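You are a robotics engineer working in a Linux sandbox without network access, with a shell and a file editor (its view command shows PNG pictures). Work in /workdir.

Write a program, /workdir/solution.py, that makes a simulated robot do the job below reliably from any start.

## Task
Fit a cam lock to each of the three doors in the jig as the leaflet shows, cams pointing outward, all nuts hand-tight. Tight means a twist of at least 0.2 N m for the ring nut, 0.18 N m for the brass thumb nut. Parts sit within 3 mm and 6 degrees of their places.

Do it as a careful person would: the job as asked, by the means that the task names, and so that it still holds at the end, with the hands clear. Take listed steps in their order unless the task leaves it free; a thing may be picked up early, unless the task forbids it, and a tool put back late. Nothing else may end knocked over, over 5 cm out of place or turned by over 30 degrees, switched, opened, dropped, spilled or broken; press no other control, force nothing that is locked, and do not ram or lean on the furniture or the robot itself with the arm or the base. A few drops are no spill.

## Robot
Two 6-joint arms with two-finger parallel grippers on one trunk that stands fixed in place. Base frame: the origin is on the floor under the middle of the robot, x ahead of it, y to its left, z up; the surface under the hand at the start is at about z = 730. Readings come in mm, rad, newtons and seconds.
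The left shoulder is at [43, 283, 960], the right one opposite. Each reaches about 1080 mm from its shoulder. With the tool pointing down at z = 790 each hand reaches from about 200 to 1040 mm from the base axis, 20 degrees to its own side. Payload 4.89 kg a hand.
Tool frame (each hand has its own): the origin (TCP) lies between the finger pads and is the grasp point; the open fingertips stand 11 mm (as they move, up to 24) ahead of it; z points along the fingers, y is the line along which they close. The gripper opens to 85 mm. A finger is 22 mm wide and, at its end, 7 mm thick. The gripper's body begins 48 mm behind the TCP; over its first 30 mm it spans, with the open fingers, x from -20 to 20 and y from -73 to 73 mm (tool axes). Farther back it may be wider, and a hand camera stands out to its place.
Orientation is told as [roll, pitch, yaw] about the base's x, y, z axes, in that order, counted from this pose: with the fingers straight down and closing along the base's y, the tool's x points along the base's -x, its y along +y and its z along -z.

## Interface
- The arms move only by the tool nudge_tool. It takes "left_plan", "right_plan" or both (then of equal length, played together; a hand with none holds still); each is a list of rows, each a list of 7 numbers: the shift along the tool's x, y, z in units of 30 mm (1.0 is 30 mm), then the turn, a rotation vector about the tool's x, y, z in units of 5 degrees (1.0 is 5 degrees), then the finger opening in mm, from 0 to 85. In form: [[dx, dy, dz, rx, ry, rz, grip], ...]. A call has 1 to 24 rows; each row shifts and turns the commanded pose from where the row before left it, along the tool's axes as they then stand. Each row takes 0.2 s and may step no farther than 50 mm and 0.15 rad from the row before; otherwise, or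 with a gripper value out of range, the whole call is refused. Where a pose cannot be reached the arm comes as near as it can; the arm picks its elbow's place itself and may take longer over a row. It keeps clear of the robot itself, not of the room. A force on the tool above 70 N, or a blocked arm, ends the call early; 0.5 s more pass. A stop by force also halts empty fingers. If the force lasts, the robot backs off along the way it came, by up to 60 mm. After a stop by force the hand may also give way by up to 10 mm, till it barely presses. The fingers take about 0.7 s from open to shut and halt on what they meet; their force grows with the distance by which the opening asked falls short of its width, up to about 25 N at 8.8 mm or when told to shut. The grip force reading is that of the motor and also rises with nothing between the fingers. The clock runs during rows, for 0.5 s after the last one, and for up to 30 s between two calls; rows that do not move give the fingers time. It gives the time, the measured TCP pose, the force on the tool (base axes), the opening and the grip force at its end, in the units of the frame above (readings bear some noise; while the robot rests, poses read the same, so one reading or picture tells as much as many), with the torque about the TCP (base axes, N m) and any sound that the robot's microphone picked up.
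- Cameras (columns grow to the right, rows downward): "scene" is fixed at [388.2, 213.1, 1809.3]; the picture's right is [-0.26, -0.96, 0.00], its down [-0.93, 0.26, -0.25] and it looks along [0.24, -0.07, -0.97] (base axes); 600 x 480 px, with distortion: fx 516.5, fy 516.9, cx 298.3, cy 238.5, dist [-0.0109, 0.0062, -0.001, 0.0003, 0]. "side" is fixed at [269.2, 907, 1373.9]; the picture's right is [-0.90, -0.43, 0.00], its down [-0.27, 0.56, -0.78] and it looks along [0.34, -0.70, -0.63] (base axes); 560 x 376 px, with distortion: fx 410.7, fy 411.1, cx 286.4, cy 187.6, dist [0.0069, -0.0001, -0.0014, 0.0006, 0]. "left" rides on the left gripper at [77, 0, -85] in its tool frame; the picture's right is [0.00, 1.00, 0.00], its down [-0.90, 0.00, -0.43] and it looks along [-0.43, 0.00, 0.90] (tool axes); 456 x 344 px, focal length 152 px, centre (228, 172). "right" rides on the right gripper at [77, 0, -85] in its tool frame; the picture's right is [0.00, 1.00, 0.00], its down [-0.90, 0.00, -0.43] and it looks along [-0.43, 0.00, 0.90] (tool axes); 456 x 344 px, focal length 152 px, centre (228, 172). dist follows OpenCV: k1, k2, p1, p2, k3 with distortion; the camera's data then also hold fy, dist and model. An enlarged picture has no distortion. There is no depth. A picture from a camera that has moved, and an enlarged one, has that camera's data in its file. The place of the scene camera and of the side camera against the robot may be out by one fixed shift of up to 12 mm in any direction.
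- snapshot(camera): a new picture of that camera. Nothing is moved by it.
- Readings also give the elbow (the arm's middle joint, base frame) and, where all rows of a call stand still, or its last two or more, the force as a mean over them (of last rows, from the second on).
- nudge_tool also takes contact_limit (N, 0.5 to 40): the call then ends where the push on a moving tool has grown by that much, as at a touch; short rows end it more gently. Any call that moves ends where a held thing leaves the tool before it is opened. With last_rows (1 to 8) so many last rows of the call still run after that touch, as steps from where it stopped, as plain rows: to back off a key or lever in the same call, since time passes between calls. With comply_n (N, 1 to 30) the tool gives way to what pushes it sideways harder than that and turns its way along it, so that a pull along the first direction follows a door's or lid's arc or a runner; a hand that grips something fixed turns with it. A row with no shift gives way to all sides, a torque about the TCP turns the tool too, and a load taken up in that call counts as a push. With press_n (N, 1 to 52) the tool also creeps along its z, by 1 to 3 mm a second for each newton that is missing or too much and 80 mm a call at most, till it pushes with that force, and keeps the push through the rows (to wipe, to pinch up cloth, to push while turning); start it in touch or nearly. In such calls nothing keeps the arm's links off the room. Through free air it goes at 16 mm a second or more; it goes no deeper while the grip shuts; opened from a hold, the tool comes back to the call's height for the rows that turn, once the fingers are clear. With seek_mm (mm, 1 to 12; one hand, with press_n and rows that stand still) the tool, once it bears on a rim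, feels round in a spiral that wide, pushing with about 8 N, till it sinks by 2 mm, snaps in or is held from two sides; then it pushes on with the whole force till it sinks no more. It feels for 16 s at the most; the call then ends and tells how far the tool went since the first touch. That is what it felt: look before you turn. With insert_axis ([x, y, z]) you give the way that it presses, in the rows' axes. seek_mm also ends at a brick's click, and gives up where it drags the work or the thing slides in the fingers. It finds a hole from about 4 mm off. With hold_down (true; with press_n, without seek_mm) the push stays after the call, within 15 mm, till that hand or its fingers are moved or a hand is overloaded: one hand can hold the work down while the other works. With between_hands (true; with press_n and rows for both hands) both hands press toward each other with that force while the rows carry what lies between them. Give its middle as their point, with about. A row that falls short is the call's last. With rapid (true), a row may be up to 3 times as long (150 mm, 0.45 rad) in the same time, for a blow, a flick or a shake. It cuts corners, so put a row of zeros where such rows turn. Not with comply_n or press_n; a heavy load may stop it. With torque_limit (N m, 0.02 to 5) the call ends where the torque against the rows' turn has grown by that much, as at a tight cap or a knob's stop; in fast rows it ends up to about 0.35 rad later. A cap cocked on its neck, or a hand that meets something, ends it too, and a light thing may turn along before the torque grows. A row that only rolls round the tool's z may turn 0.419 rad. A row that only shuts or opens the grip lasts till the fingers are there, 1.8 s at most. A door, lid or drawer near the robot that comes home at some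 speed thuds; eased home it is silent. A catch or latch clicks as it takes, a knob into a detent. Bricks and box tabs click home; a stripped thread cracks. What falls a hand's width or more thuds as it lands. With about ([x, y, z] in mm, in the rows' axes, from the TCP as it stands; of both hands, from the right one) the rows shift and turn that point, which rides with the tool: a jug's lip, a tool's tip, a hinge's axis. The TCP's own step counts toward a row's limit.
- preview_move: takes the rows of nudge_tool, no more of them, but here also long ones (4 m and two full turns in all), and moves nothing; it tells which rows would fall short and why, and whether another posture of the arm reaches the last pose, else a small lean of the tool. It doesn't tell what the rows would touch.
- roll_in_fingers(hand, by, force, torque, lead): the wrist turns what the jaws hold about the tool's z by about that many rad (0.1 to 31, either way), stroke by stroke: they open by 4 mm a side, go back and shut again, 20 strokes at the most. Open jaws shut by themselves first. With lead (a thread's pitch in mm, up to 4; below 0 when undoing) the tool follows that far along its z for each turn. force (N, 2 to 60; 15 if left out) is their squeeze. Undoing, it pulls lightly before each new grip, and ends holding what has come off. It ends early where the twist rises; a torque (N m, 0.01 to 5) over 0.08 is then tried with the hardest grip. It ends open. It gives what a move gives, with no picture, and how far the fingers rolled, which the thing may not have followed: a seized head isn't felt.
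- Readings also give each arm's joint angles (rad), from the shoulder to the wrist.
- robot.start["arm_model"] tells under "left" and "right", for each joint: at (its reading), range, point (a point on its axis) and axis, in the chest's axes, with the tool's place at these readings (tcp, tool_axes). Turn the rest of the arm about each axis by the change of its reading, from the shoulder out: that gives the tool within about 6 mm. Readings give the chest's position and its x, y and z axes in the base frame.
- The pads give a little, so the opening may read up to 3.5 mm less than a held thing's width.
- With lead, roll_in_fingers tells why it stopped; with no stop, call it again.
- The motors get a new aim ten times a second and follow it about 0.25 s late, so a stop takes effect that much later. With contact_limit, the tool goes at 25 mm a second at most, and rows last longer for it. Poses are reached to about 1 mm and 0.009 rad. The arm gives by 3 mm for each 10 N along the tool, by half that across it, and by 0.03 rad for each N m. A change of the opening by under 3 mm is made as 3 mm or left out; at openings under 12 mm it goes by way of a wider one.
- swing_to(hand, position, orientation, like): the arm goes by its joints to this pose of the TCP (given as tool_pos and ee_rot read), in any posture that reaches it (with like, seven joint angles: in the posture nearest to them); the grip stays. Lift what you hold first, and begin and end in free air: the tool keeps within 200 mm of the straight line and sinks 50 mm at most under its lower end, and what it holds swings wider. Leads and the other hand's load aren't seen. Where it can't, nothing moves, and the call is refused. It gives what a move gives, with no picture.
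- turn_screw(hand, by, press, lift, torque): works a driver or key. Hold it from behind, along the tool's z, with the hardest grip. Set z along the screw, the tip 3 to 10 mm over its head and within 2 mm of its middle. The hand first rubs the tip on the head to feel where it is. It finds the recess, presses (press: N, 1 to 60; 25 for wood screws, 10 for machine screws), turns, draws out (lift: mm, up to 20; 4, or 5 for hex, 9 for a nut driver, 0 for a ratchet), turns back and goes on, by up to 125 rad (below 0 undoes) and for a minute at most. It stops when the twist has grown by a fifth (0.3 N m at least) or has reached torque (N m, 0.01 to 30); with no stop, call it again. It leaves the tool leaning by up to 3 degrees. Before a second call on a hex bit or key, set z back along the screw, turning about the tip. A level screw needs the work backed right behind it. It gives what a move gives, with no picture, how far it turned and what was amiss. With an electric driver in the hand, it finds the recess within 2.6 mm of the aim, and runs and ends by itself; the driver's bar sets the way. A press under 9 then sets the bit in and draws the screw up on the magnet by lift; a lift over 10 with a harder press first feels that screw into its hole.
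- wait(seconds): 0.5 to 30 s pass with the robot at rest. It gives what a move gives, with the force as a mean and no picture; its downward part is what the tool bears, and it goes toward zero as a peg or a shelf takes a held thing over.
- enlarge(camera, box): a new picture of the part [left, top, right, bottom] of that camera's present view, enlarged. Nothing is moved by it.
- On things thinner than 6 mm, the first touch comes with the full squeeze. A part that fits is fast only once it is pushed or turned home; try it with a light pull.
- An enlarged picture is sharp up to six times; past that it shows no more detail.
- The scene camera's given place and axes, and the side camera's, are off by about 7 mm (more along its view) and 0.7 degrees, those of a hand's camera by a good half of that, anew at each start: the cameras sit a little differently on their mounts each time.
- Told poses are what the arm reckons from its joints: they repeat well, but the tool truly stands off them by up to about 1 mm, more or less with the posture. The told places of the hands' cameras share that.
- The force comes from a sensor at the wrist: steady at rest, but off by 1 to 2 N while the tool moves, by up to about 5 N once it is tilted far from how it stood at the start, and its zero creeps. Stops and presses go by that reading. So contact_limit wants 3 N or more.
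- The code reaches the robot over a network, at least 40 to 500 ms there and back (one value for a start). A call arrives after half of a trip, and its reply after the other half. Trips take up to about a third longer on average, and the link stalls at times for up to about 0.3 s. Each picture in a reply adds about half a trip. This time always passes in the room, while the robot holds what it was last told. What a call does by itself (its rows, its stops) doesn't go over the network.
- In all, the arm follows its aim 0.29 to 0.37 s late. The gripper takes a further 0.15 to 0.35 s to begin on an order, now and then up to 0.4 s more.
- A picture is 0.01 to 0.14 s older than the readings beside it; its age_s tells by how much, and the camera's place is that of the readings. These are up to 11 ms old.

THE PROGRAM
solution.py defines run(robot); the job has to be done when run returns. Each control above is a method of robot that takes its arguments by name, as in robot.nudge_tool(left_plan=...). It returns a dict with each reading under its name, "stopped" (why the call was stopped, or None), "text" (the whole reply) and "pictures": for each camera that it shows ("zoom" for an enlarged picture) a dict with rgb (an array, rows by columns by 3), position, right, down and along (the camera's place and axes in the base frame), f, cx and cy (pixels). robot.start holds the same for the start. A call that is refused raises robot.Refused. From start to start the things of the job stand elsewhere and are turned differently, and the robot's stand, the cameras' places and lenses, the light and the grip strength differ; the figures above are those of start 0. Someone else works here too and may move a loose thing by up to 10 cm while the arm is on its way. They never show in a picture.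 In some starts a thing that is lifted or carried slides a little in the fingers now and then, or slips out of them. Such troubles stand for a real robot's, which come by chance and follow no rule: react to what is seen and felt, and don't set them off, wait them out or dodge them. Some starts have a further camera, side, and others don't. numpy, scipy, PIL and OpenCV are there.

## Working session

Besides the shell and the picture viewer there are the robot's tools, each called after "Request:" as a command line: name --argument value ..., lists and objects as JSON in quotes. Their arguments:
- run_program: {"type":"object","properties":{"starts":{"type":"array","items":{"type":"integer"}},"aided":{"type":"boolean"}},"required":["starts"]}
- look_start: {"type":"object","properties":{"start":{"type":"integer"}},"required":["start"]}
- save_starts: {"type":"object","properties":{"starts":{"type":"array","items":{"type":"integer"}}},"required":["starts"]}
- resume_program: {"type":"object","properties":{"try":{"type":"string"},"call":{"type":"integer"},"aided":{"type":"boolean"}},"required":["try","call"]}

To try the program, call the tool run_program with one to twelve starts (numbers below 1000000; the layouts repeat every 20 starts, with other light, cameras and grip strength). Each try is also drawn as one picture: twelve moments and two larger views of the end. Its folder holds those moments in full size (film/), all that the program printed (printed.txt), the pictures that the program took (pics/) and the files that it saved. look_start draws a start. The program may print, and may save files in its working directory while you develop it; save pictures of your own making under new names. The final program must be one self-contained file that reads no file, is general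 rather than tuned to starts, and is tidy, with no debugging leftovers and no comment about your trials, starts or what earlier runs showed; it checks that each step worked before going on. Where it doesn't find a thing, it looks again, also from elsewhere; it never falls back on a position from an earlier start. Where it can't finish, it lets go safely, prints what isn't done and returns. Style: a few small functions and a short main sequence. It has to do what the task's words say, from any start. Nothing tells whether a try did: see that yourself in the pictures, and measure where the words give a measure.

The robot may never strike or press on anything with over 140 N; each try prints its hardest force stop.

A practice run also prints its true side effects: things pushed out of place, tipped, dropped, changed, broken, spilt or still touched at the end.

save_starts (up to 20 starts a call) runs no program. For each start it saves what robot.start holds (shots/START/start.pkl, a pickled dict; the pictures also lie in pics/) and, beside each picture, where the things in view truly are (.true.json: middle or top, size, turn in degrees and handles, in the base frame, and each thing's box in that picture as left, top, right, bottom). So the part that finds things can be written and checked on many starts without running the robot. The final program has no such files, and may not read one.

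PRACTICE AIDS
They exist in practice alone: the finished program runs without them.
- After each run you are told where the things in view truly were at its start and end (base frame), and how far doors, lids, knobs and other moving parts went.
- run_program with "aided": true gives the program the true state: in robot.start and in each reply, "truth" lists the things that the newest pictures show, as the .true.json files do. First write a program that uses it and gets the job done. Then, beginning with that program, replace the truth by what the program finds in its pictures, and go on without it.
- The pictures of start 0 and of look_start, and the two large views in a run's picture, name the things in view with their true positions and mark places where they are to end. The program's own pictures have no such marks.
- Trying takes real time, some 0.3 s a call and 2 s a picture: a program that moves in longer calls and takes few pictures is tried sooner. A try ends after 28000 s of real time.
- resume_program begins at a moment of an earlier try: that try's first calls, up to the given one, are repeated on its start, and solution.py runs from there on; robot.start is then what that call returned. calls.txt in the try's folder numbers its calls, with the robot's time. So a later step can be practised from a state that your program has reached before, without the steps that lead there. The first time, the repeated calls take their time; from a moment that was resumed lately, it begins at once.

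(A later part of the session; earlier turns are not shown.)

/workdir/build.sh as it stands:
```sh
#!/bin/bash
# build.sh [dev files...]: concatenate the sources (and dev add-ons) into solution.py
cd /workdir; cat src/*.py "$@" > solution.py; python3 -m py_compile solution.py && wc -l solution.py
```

Request:
resume_program --try "023_start110" --call 1606 --aided true

```text
start 110: the program ran to its end; ended at 2329 s after 95 calls; force stops 0; side effects: none; picture: runs/028_start110/film.png
truly, at the start (base frame, mm): door jig middle [717.0, 60.0, 742.0], turned -90.0 degrees; lock barrel middle [754.0, -101.0, 751.0], turned -105.0 degrees; red pigeonhole door middle [738.0, 394.0, 752.0], turned -86.0 degrees; lock cam middle [746.0, -168.0, 749.0], turned -90.0 degrees; lock barrel middle [812.0, -199.0, 760.0], turned 83.0 degrees; yellow pigeonhole door middle [744.0, 306.0, 752.0], turned -86.0 degrees; lock cam middle [746.0, -230.0, 749.0], turned -90.0 degrees; lock barrel middle [834.0, -92.0, 739.0], turned 172.0 degrees; blue pigeonhole door middle [731.0, 482.0, 752.0], turned -86.0 degrees; lock cam middle [746.0, -292.0, 749.0], turned -90.0 degrees; ring nut middle [687.0, -149.0, 742.0], turned 35.0 degrees; brass thumb nut middle [603.0, -179.0, 744.0], turned 126.0 degrees; ring nut middle [687.0, -222.0, 742.0], turned -178.0 degrees; brass thumb nut middle [638.0, -238.0, 744.0], turned -49.0 degrees; ring nut middle [799.0, -335.0, 741.0], turned -7.0 degrees; brass thumb nut middle [650.0, -335.0, 741.0], turned 122.0 degrees
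truly, at the end (base frame, mm): door jig middle [717.0, 60.0, 742.0], turned -90.0 degrees; lock barrel middle [681.0, -40.0, 768.0], turned -91.0 degrees; red pigeonhole door middle [738.0, 394.0, 752.0], turned -86.0 degrees; lock cam middle [746.0, -168.0, 749.0], turned -89.0 degrees; lock barrel middle [681.0, 160.0, 768.0], turned 87.0 degrees; yellow pigeonhole door middle [744.0, 306.0, 752.0], turned -86.0 degrees; lock cam middle [746.0, -230.0, 749.0], turned -90.0 degrees; lock barrel middle [680.0, 60.0, 768.0], turned 91.0 degrees; blue pigeonhole door middle [731.0, 482.0, 752.0], turned -86.0 degrees; lock cam middle [746.0, -292.0, 749.0], turned -90.0 degrees; ring nut middle [687.0, -149.0, 742.0], turned 35.0 degrees; brass thumb nut middle [603.0, -179.0, 744.0], turned 126.0 degrees; ring nut middle [687.0, -222.0, 742.0], turned -178.0 degrees; brass thumb nut middle [638.0, -238.0, 744.0], turned -49.0 degrees; ring nut middle [799.0, -335.0, 740.0], turned -7.0 degrees; brass thumb nut middle [650.0, -335.0, 741.0], turned 122.0 degrees
```

```bash
cd /workdir; grep -v "plan .* None\|spin" runs/028_start110/out.txt | cut -c1-150 | head -40
```

```text
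1617 2174 survey 13 missing [] bad []
1617 2174 ===== lock barrel 2 None
1623 2193 locate lock barrel [ 739.1 -116.5  739. ] t98.9 y124.4 | true d[ 0.9  0.5 -0. ] y-56.0 t98 [0.26]
1623 2193 shove plan right ['[ 704.6 -113.7  757.6] t180.0 y-180.0', '[ 794.7 -113.7  757.6] t180.0 y-180.0']
1631 2215 shoved lock barrel [ 813.8 -116.1  739.3] t98.9 y124.4 | true d[ 1.2  0.1 -0.3] y-56.0 t98
1637 2221 locate lock barrel [ 815.6 -115.9  737.8] t97.4 y124.0 | true d[-0.6 -0.1  1.2] y-56.0 t98 [0.3]
1637 2221 plan right open 23 lean 102 slant 16 roll -12 tip [-1.   1.7 17.6]
1645 2236 picked [ 817.8 -108.   759.9] F[-1.1  0.3  1. ] T[-0.04 -0.08  0.05] w17.9/21
1647 2242   > nudge_tool {'contact_limit': 4} ['stopped in row 10 (right hand): CONTACT']
1649 2246 put down lock barrel [557.8 -80.2 737.8] t97.9 y94.3 | true d[-0.8 -3.8  1.2] y-84.0 t97
1655 2251 locate lock barrel [557.1 -83.8 739.4] t97.2 y98.2 | true d[-0.1 -0.2 -0.4] y-84.0 t97 [0.35]
1655 2251 plan right open 28 lean 66 slant 31 roll 27 tip [-2.4  1.4 17. ]
1663 2266 picked [550.6 -82.7 757.6] F[-0.9 -0.1  1.4] T[0.   0.01 0.02] w17.9/21
1665 2275   > nudge_tool {'contact_limit': 4} ['stopped in row 11 (right hand): CONTACT']
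1667 2278 put down lock barrel [559.4 -79.9 751.6] t0.4 y120.0 | true d[-0.4 -0.1  0.4] y-56.0 t0
1673 2286 locate lock barrel [558.7 -80.5 752.3] t0.5 y125.3 | true d[ 0.3  0.5 -0.3] y-56.0 t0 [0.35]
1673 2286 plan right open 28 lean 0 slant 0 roll -14 tip [0. 0. 7.]
1680 2298 picked [558.4 -79.4 762.3] F[-1.2 -0.1  1.7] T[-0.03 -0.12  0.01] w16.1/20
1684 2302 seat [-0.13 -0.5   0.1 ] y0.2 [-0.13 -0.5   0.1 ] y0.2 []
1686 2304 hold [-0.14  0.5   0.01] [ 0.03 -0.26  0.  ] [0.42, 0.42] w 16.1
1692 2319   > nudge_tool {'contact_limit': 4} ['stopped in row 16 (right hand): CONTACT']
1692 2319 mounted, gap 0.91 [680.5 -40.5 778.2] F[-1.1 -0.2  1.8] T[-0.01 -0.12  0.  ] w16.1/20
1700 2328 locate lock barrel [680.  -40.6 768.4] t0.1 y89.4 | true d[ 1.   0.6 -0.4] y-91.0 t0 [0.38]
1701 2328 DONE lock barrel 2 barrel z768 y-1
1701 2328 STATE done
```

```bash
cd /workdir && ./build.sh dev.py x4.py && wc -l solution.py src/*.py && cat rep.sh && cat x4.py
```

```text
1617 solution.py
  1617 solution.py
    87 src/a_head.py
    39 src/b_cam.py
   271 src/c_vision.py
   157 src/d_arm.py
   146 src/e_parts.py
   310 src/f_bench.py
   187 src/g_grasp.py
   115 src/h_fit.py
    95 src/h_nuts.py
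   113 src/i_main.py
  3137 total
#!/bin/bash
# rep.sh RUN : the notable lines of each try
for d in /workdir/runs/$1*; do echo "== $(basename $d) $(tail -1 $d/calls.txt | cut -d' ' -f1-2)"; awk '/=====/{h=$4" "$5" "$6; next} /PRINT|Error|Trace|survey.*(missing \[.+\] |bad \[.+\])|thud|crack|blocked|out of reach/{print "["h"]", $0}' $d/out.txt | sed 's/; the commanded.*//; s/PRINT //; s/Trying again: //; s/(.* hand): //' | cut -c1-${2:-130} | head -${3:-12}
grep END $d/out.txt | python3 -c "
import sys,re
print('  END',' | '.join(' '.join(m[0][0]+m[1][1:]+('' if m[0] in('ring','brass') else '/'+m[2])+m[3].strip() for m in sorted(re.findall(r'(\w+) z(\d+) y(\S+)( t\d+)?',l))) for l in sys.stdin))"; done
_run=run
def run(robot):
    G['start']={k:v for k,v in robot.start.items() if k!='truth'}
    try:
        _run(Spy(robot))
        for st in range(3 if 'bench' in G else 0): log('END',st,stack(G['bench'],st,'scene'))
    except Exception: log(traceback.format_exc())
```

```bash
cd /workdir && cat src/i_main.py src/f_bench.py
```

```text
# ---------------------------------------------------------------- the job

def fitter_for(bench, station):
    """The arm at work if it reaches the station well, else the nearer one."""
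    seat = bench.seat(BARREL, station)[:3, 3]
    return min(bench.arms, key=lambda arm: max(arm.effort(seat), 765) + (arm is not bench.working))


def look_at_station(bench, kind, station):
    """The part of this kind that lies on or over its seat, or None."""
    arm = fitter_for(bench, station)
    middle = apply(bench.seat(kind, station), kind.shape.middle) + 6 * UP
    views = bench.close_views(arm, middle, kind.shape.radius + 16, arm.roll(arm.tool))
    part = locate(kind, views, middle, (8, 8, 12), bench.hiding(None, middle))
    if part and kind is DOOR:
        part.hue = bench.hues[station]
    return part


def make_safe(bench):
    """Put down what is held, open the fingers and lift them clear."""
    arm = bench.working
    if arm and arm.part and arm.width > arm.part.kind.width - 3:
        put_down(bench, arm)
    elif arm:
        let_go(arm, max(arm.grip, arm.width + 10, 30))


def take_again(bench, part):
    """Grip a nut that is already on its thread."""
    arm = bench.working
    grasp = plan_grasp(bench, arm, part, part.kind.period, [0])
    if not grasp:
        raise Failed(f'there is no way to grip the {part.kind.name}')
    bench.loose.append(part)
    pick_up(bench, arm, part, grasp, [])


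def recover(bench, kind, station):
    """After a mishap, see where things are. Gives the part if it has come to its seat, or a nut to its thread."""
    make_safe(bench)
    part = look_at_station(bench, kind, station)
    if part and sits(bench, part, station, THREADS[kind].length if kind in THREADS else 0):
        return part
    bench.survey([part] if part else [])
    return None


def fit(bench, kind, station, begun):
    """Bring a part of this kind to its seat, or go on with the one that is begun, and see that it is there."""
    if not begun:
        mount(bench, fetch(bench, kind, station), station)
    elif kind in THREADS:
        take_again(bench, begun)
    if kind in THREADS:
        screw_down(bench, bench.working, station)
    let_go(bench.working, kind.width + 12)
    part = look_at_station(bench, kind, station)
    if not (part and sits(bench, part, station)):
        raise Failed(f'the {kind.name} is not on its seat')
    bench.fitted[station][kind] = part


def check_cams(bench):
    """See that tightening has left each cam pointing outward."""
    for station, stack in enumerate(bench.fitted):
        cam = stack[CAM]
        views = bench.close_views(fitter_for(bench, station), cam.middle, 45)
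        cam.pose, backing = best_fit(CAM.shape, views, [bench.seat(CAM, station)], bench.hiding(cam),
                                     spread=(2, 2, .5, .01, .01, .2))
        if backing < CAM.near or not sits(bench, cam, station):
            del stack[CAM]
    if undone(bench):
        raise Failed('a cam does not point outward')


def undone(bench, stations=range(3)):
    """The steps that remain, in the order of the leaflet."""
    return [(kind, station) for kind in (BARREL, DOOR, RING, CAM, THUMB) for station in stations
            if kind not in bench.fitted[station]]


def assemble(bench):
    """Take the steps in turn, and try again where one goes wrong."""
    stations = sorted(range(3), key=lambda station: -bench.arms[0].effort(bench.seat(BARREL, station)[:3, 3]))
    mishaps, troubled = collections.Counter(), False
    while undone(bench):
        step = undone(bench, stations)[0]
        try:
            fit(bench, *step, recover(bench, *step) if troubled else None)
            troubled = False
        except Failed as trouble:
            mishaps[step], troubled = mishaps[step] + 1, True
            if mishaps[step] == 12:
                raise
            print(f'Trying again: {trouble}.')


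def run(robot):
    bench = Bench(robot)
    try:
        bench.get_bearings()
        assemble(bench)
        check_cams(bench)
        bench.use(None)
        print('All three locks are fitted.')
    except (Failed, robot.Refused) as trouble:
        print(f'Stopped: {trouble}. Not done:', ', '.join(f'{kind.name} {station + 1}' for kind, station in undone(bench)))
        with contextlib.suppress(Failed, robot.Refused):
            make_safe(bench)
            bench.use(None)


# ---------------------------------------------------------------- the bench

class Relief:
    """The height of what stands on the bench, on a grid of 1 mm."""

    CORNER = np.array([100, -800])

    def __init__(self, table):
        self.heights = np.full((1200, 1800), table, np.float32)
        self.heights[BACK_WALL - self.CORNER[0]:] = self.heights[:, :SIDE_WALL - self.CORNER[1]] = table + 500

    def add(self, points):
        cells = points[:, :2] - self.CORNER
        low = np.maximum(np.floor(cells.min(0)).astype(int), 0)
        patch = self.heights[low[0]:int(cells[:, 0].max()) + 2, low[1]:int(cells[:, 1].max()) + 2]
        mask = np.zeros(patch.shape, np.uint8)
        cv2.fillConvexPoly(mask, cv2.convexHull(np.rint((cells - low)[:, ::-1]).astype(np.int32)), 1)
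        np.maximum(patch, mask * points[:, 2].max(), out=patch, casting='unsafe')

    def widened(self, margin):
        wider = copy.copy(self)
        wider.heights = cv2.dilate(self.heights, cv2.getStructuringElement(cv2.MORPH_ELLIPSE, (2 * margin + 1,) * 2))
        return wider

    def at(self, points):
        cells = np.clip(np.rint(points[..., :2] - self.CORNER).astype(int), 0, np.array(self.heights.shape) - 1)
        return self.heights[cells[..., 0], cells[..., 1]]

    def clearance(self, points):
        return (points[:, 2] - self.at(points)).min()


class Bench:
    """The two arms, and what is known of the things on the bench."""

    def __init__(self, robot):
        self.robot, self.scene = robot, Camera(robot, 'scene')
        self.arms = [Arm(robot, 'right'), Arm(robot, 'left')]
        self.working = None
        self.table = 730.
        self.jig, self.hues, self.fixtures = None, None, []
        self.loose, self.fitted = [], [{} for _ in STATIONS]
        self.refuted = []       # parts that a close look did not bear out
        self.awkward = []       # places where a part could not be gripped

    def seat(self, kind, station):
        return self.jig @ shift(STATIONS[station], -36, 0) @ shift(*kind.seat)

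    def parts(self):
        return self.loose + [part for stack in self.fitted for part in stack.values()]

    def hiding(self, part, point=None, within=70):
        """The planes of the other parts near this one, or near a point."""
        point = part.middle if part else point
        return [planes for other in self.parts() if other is not part and distance(other.middle, point) < within
                for planes in other.planes]

    def relief(self, margin=0, without=None):
        relief = Relief(self.table)
        blocks = [apply(self.jig, corners) for corners in JIG_BLOCKS] if self.jig is not None else []
        for points in self.fixtures + blocks + [apply(part.pose, corners) + margin * UP for part in self.parts()
                                                if part is not without for corners in part.kind.shape.corners]:
            relief.add(points)
        return relief.widened(margin)

    # -------- getting about

    def spare_height(self, arm, poses, relief):
        """By how much the hand and its load clear the tallest parts and all else that is known, at these poses."""
        spare = np.inf
        for pose in poses:
            points = arm.body(pose, round(max(arm.width, arm.grip)) + 2, 16)
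            if arm.part:
                points = np.vstack([points, apply(pose @ arm.held, arm.part.kind.shape.points)])
            spare = min(spare, relief.clearance(points) - 5, points[:, 2].min() - self.table - 66)
        return spare

    def travel(self, arm, goal):
        """Rise as far as is needed, go across and come down on goal."""
        start, relief = arm.tool, self.relief(8)
        for height in min(start[2, 3], goal[2, 3]) + np.arange(0, 330, 8):
            tops = [shift(z=max(height - pose[2, 3], 0)) @ pose for pose in (start, goal)]
            if self.spare_height(arm, [tops[0]] + arm.path(*tops, 20), relief) >= 0:
                break
        else:
            raise Failed('no clear way')
        corners = [top for top, end in zip(tops, (start, goal)) if top[2, 3] > end[2, 3]]
        arm.go(*corners, goal)

    def nearest(self, point):
        return min(self.arms, key=lambda arm: arm.effort(point))

    def use(self, arm):
        """Clear the bench for this arm, or for the scene camera if it is None."""
        if self.working not in (arm, None):
            self.travel(self.working, self.working.parking)
        self.working = arm

    def close_views(self, arm, point, radius, roll=0., offsets=((45, 70), (-10, 0), (45, -70))):
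        """Views of the point from several sides, with the last joint as near to roll as the room allows."""
        self.use(arm)
        relief, choices = self.relief(8), []
        for trial in [roll, *np.arange(-160, 161, 40) * DEG]:
            poses = [arm.over(point, (*offset, 45 + radius), roll=trial) for offset in offsets]
            lifts = [max(-self.spare_height(arm, [pose], relief), 0) for pose in poses]
            poses = [shift(z=lift + .1) @ pose for lift, pose in zip(lifts, poses)]
            choices.append((sum(not arm.reaches(pose) for pose in poses), max(lifts) / 30 + abs(trial - roll), poses))
        poses = [pose for pose in min(choices, key=lambda choice: choice[:2])[2] if arm.reaches(pose)]
        if len(poses) < 2:
            raise Failed('cannot get a look')
        if distance(poses[-1][:3, 3], arm.tool[:3, 3]) < distance(poses[0][:3, 3], arm.tool[:3, 3]):
            poses.reverse()
        views = []
        for pose in poses:
            self.travel(arm, pose)
            views.append(arm.camera.look(point, radius))
        return views

    # -------- finding things

    def get_bearings(self):
        """Find the jig and what stands about, and make the three cameras agree."""
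        for arm in self.arms:
            arm.go(shift(z=max(1000 - arm.tool[2, 3], 0)) @ arm.tool, arm.parking)
        overview = self.scene.look(np.array([650, 150, self.table]), 2000)
        if not any(self.find_jig(view) for view in itertools.chain([overview], map(self.look_out, self.arms))):
            raise Failed('the jig was not found')
        self.find_leaflet(overview)
        self.jig = mean_pose([self.calibrate(arm) for arm in self.arms])
        self.table = self.jig[2, 3] - 20
        self.calibrate_scene()
        self.find_leaflet(overview)
        self.survey()
        self.fixtures += [apply(part.pose, oblong(120, 170, 0)) for part in self.loose if part.kind is DOOR]     # their rack
        self.find_mat(overview)

    def look_out(self, arm):
        """A wide view of the bench from a hand."""
        self.use(arm)
        self.travel(arm, arm.hand(np.array([520, 100 + 80 * arm.sign, self.table + 300])))
        return arm.camera.look(np.array([650, 150, self.table]), 2000)

    def find_jig(self, overview):
        """Note the jig and the colours of its stations, if the view shows it. Tells whether it did."""
        woods = [blob for blob in overview.blobs(35, 14, .2, self.table + 20) if blob[0] > 9000 and 350 < blob[1][0] < 950]
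        for _, middle in sorted(woods, key=lambda blob: abs(blob[0] - 48000)):
            view = overview.camera.look(middle, 190)
            pose, backing = sight_jig(view, level(range(0, 360, 2)), middle)
            if backing > .38:
                self.jig = pose
                self.hues = [np.median(wrap(view.colours_at(apply(pose, [x, 22, 0]), 10)[0] - 120, 360) + 120) for x in STATIONS]
                return True
        return False

    def calibrate_scene(self):
        """Correct the scene camera's told pose by a view of the jig's marks."""
        self.use(None)
        middle = apply(self.jig, JIG.middle)
        view = self.scene.look(middle, 190)
        seen, backing = sight_jig(view, frame(0 * UP, UP, self.jig[:3, 0]) @ level(range(-3, 4)), middle)
        if backing > .38:
            start = shift(*(self.jig - seen)[:3, 3] @ view.told[:3, :3])
            x = align(JIG, [view], lambda x: [inverse(view.told @ start @ shift(*x[:3]) @ turn(*x[3:])) @ self.jig],
                      (9, 9, 9, .012, .012, .012), (5, 4, 3, 2, 1, .7))
            self.scene.fix = start @ shift(*x[:3]) @ turn(*x[3:])

    def find_leaflet(self, overview):
        leaning = [turn(z=side * DEG) @ turn(x=58 * DEG) for side in range(-116, -63, 2)]
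        centre = np.array([self.jig[0, 3] + 270, self.jig[1, 3], self.table + 126])
        pose, _ = best_fit(LEAFLET, [overview], search(LEAFLET, [overview], leaning, centre, (120, 120, 0), 5.), reach=4,
                           spread=(30, 30, 1, .01, .01, .1), reaches=(20, 15, 10, 8, 6, 4), axes=np.eye(4))
        self.fixtures = [apply(pose, oblong(436, 4, 2, y=y)) for y in range(0, 303, 3)]

    def find_mat(self, overview):
        centre = np.r_[np.median([part.middle[:2] for part in self.loose if part.kind is not DOOR], 0), self.table + 8]
        pose, backing = best_fit(MAT, [overview], search(MAT, [overview], level(range(0, 180, 2)), centre, (90, 90, 0), 3.),
                                 reach=3, spread=(5, 5, .01, .001, .001, .05), reaches=(6, 5, 4, 3))
        if backing > .35:
            view = self.scene.look(pose[:3, 3], 170)
            pose = refine(MAT, [view], pose, (3, 3, .01, .001, .001, .02), (4, 3, 2, 1.5))
            self.fixtures.append(apply(pose, oblong(240, 200, 0)))

    def calibrate(self, arm):
        """Correct a hand camera's told pose by views of the jig's marks. Gives the jig's pose."""
        self.use(arm)
        near = min((apply(self.jig, [x, -20, 0]) for x in STATIONS), key=lambda point: distance(point, arm.shoulder))
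        middle, across = (2 * near + self.jig[:3, 3]) / 3, arm.wrist(near, -UP)[2]
        self.travel(arm, arm.over(near, (0, 0, 180)))
        views = [arm.camera.look(middle, 130)]
        guesses = search(JIG, views, [frame(0 * UP, UP, self.jig[:3, 0]) @ spin for spin in level(range(-3, 4))],
                         apply(self.jig, JIG.middle), (44, 44, 0), 2.)
        rough, _ = best_fit(JIG, views, guesses, reach=1.5, spread=(9, 9, 9, .001, .001, .05), reaches=(5, 4, 3, 2))
        for lean, roll in ((0, 140), (.55, 70), (-.55, 30), (.55, -30), (-.55, -70), (0, -140)):
            pose = arm.over(near, (20, 0, 105), lean * across - UP, roll * DEG)
            if arm.reaches(pose):
                self.travel(arm, pose)
                views.append(arm.camera.look(near, 85))

        def poses(x):
            return shift(*x[:3]) @ turn(*x[3:6]), rough @ shift(*x[6:9]) @ turn(z=x[9])

        def seen(x):
            fix, jig = poses(x)
            return [inverse(view.told @ fix) @ jig for view in views]
        x = align(JIG, views, seen, (5, 5, 5, .01, .01, .01, 9, 9, 9, .03), (12, 10, 8, 7, 6, 5, 4, 3, 2, 1.5, 1, .7, .5, .4))
        arm.camera.fix, jig = poses(x)
        if support(JIG, views, jig) < .4:
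            raise Failed(f'the {arm.side} camera does not agree with itself')
        return jig

    def find_doors(self, view):
        """Note the missing doors that the view shows plainly. Gives the doubtful ones, each with its credit."""
        doubtful = []
        for hue in self.hues:
            blobs = [blob for blob in view.blobs(hue, 7, .4, self.table + 26) if 2500 < blob[0] < 11000]
            for _, middle in sorted(blobs, key=lambda blob: abs(blob[0] - 6500)):
                if all(part.hue != hue for part in self.parts()):
                    close = view.camera.look(middle, 110)
                    guesses = search(DOOR.shape, [close], DOOR.turns, middle - 5 * UP, (36, 36, 0), 2.)
                    pose, backing = best_fit(DOOR.shape, [close], guesses, reach=1, spread=(4, 4, .1, .01, .01, .1),
                                             reaches=(4, 3, 2, 1), axes=np.eye(4))
                    if backing > DOOR.far:
                        self.adopt(Part(DOOR, pose, hue))
                    else:
                        doubtful.append((1 + backing, Part(DOOR, shift(z=14) @ pose, hue)))
        return doubtful

    def inspect(self, arm, part):
        """Measure a loose part and its close neighbours with a hand camera. Gives the views."""
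        neighbours = [other for other in self.loose if other is not part and DOOR not in (part.kind, other.kind)
                      and distance(other.points, part.middle).min() < 38]
        self.refuted.append(part)
        views = self.close_views(arm, part.middle, part.kind.shape.radius + (32 if neighbours else 18))
        for thing in [part] + neighbours:
            found = locate(thing.kind, views, thing.middle, (20, 20, 14), self.hiding(thing) if thing is not part else ())
            if found:
                thing.pose = found.pose
            elif thing is part:
                self.loose.remove(part)
                raise Failed(f'the {part.kind.name} is not where it was seen')
        self.refuted.pop()
        return views

    def missing(self):
        return [kind for kind in (DOOR, THUMB, RING, CAM, BARREL) if sum(part.kind is kind for part in self.parts()) < 3]

    def adopt(self, part):
        """Note a loose part if such a one is missing and no other is in its place. Tells whether it did."""
        rivals = [other for other in self.parts() if distance(part.middle, other.middle) < 18 or (part.kind is DOOR and other.hue == part.hue)]
        if rivals or part.kind not in self.missing() or self.nearest(part.middle).effort(part.middle) > 830:
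            return False
        self.loose.append(part)
        return True

    def scan(self, camera, tile):
        """Note the missing small parts that one tile shows plainly. Gives the doubtful ones, each with its credit."""
        view, relief, around, doubtful = camera.look(tile, 130), self.relief(), self.relief(8), []
        spots = [*view.spots(tile), *(middle for area, middle in view.blobs(45, 15, .5, tile[2]) if 250 < area < 1000)]
        spots = [spot for spot in spots if np.abs(spot - tile).max() < 80 and around.at(spot) < self.table + 70]
        for kind in [kind for kind in self.missing() if kind is not DOOR]:
            small = [part for part in self.parts() if part.kind is not DOOR]
            found = [(*recognise(kind, view, spot), spot) for spot in spots
                     if all(distance(spot[:2], part.points[:, :2]).min() > 9 for part in small)]
            for part, credit, spot in sorted(found, key=lambda fit: -fit[1]):
                if credit > .6:
                    ground = max(np.median(relief.at(part.points)), self.table + 8)
                    ray = part.middle - view.pose[:3, 3]
                    part.pose = shift(*ray / ray[2] * (ground - part.points[:, 2].min())) @ part.pose
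                    misses = sum(gone.kind is kind and distance(part.middle, gone.middle) < 22 for gone in self.refuted)
                    wary = any(gone.kind is kind for gone in self.refuted)
                    if credit > (1.4 if wary else 1) and not misses and around.at(spot) < self.table + 19:
                        self.adopt(part)
                    else:
                        doubtful.append((credit * .8 ** misses, part))
        return doubtful

    def verify(self, doubtful):
        """Take a close look at the likeliest of these finds, as long as parts of their kind are missing."""
        vain = []
        for _, part in sorted(doubtful, key=lambda find: -find[0]):
            tried = any(other.kind is part.kind and distance(other.middle, part.middle) < 15 for other in vain)
            if len(vain) < 8 and not tried and self.adopt(part):
                try:
                    self.inspect(self.nearest(part.middle), part)
                except Failed:
                    self.loose = [other for other in self.loose if other is not part]
                    vain.append(part)

    def survey(self, known=()):
        """Find the loose parts with the scene camera, and any that are still missing with the hand cameras."""
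        self.use(None)
        self.loose = list(known)
        doubtful = self.find_doors(self.scene.look(self.jig[:3, 3], 2000))
        tiles = np.array(list(itertools.product(range(400, 1000, 150), range(-420, 700, 150), [self.table + 15])))
        tiles = sorted(tiles, key=lambda tile: distance(tile[:2], [650, self.jig[1, 3] - 270]))
        for tile in tiles:
            if set(self.missing()) - {DOOR}:
                doubtful += self.scan(self.scene, tile)
        self.verify(doubtful)
        doubtful = []
        for tile in tiles[::-1] if DOOR in self.missing() else tiles:
            arm = self.nearest(tile)
            lookout = arm.over(tile, (0, 0, 160))
            if self.missing() and arm.reaches(lookout) and self.spare_height(arm, [lookout], self.relief(8)) > 0:
                self.use(arm)
                self.travel(arm, lookout)
                doubtful += self.find_doors(arm.camera.look(tile, 300)) + self.scan(arm.camera, tile)
        self.verify(doubtful)
```

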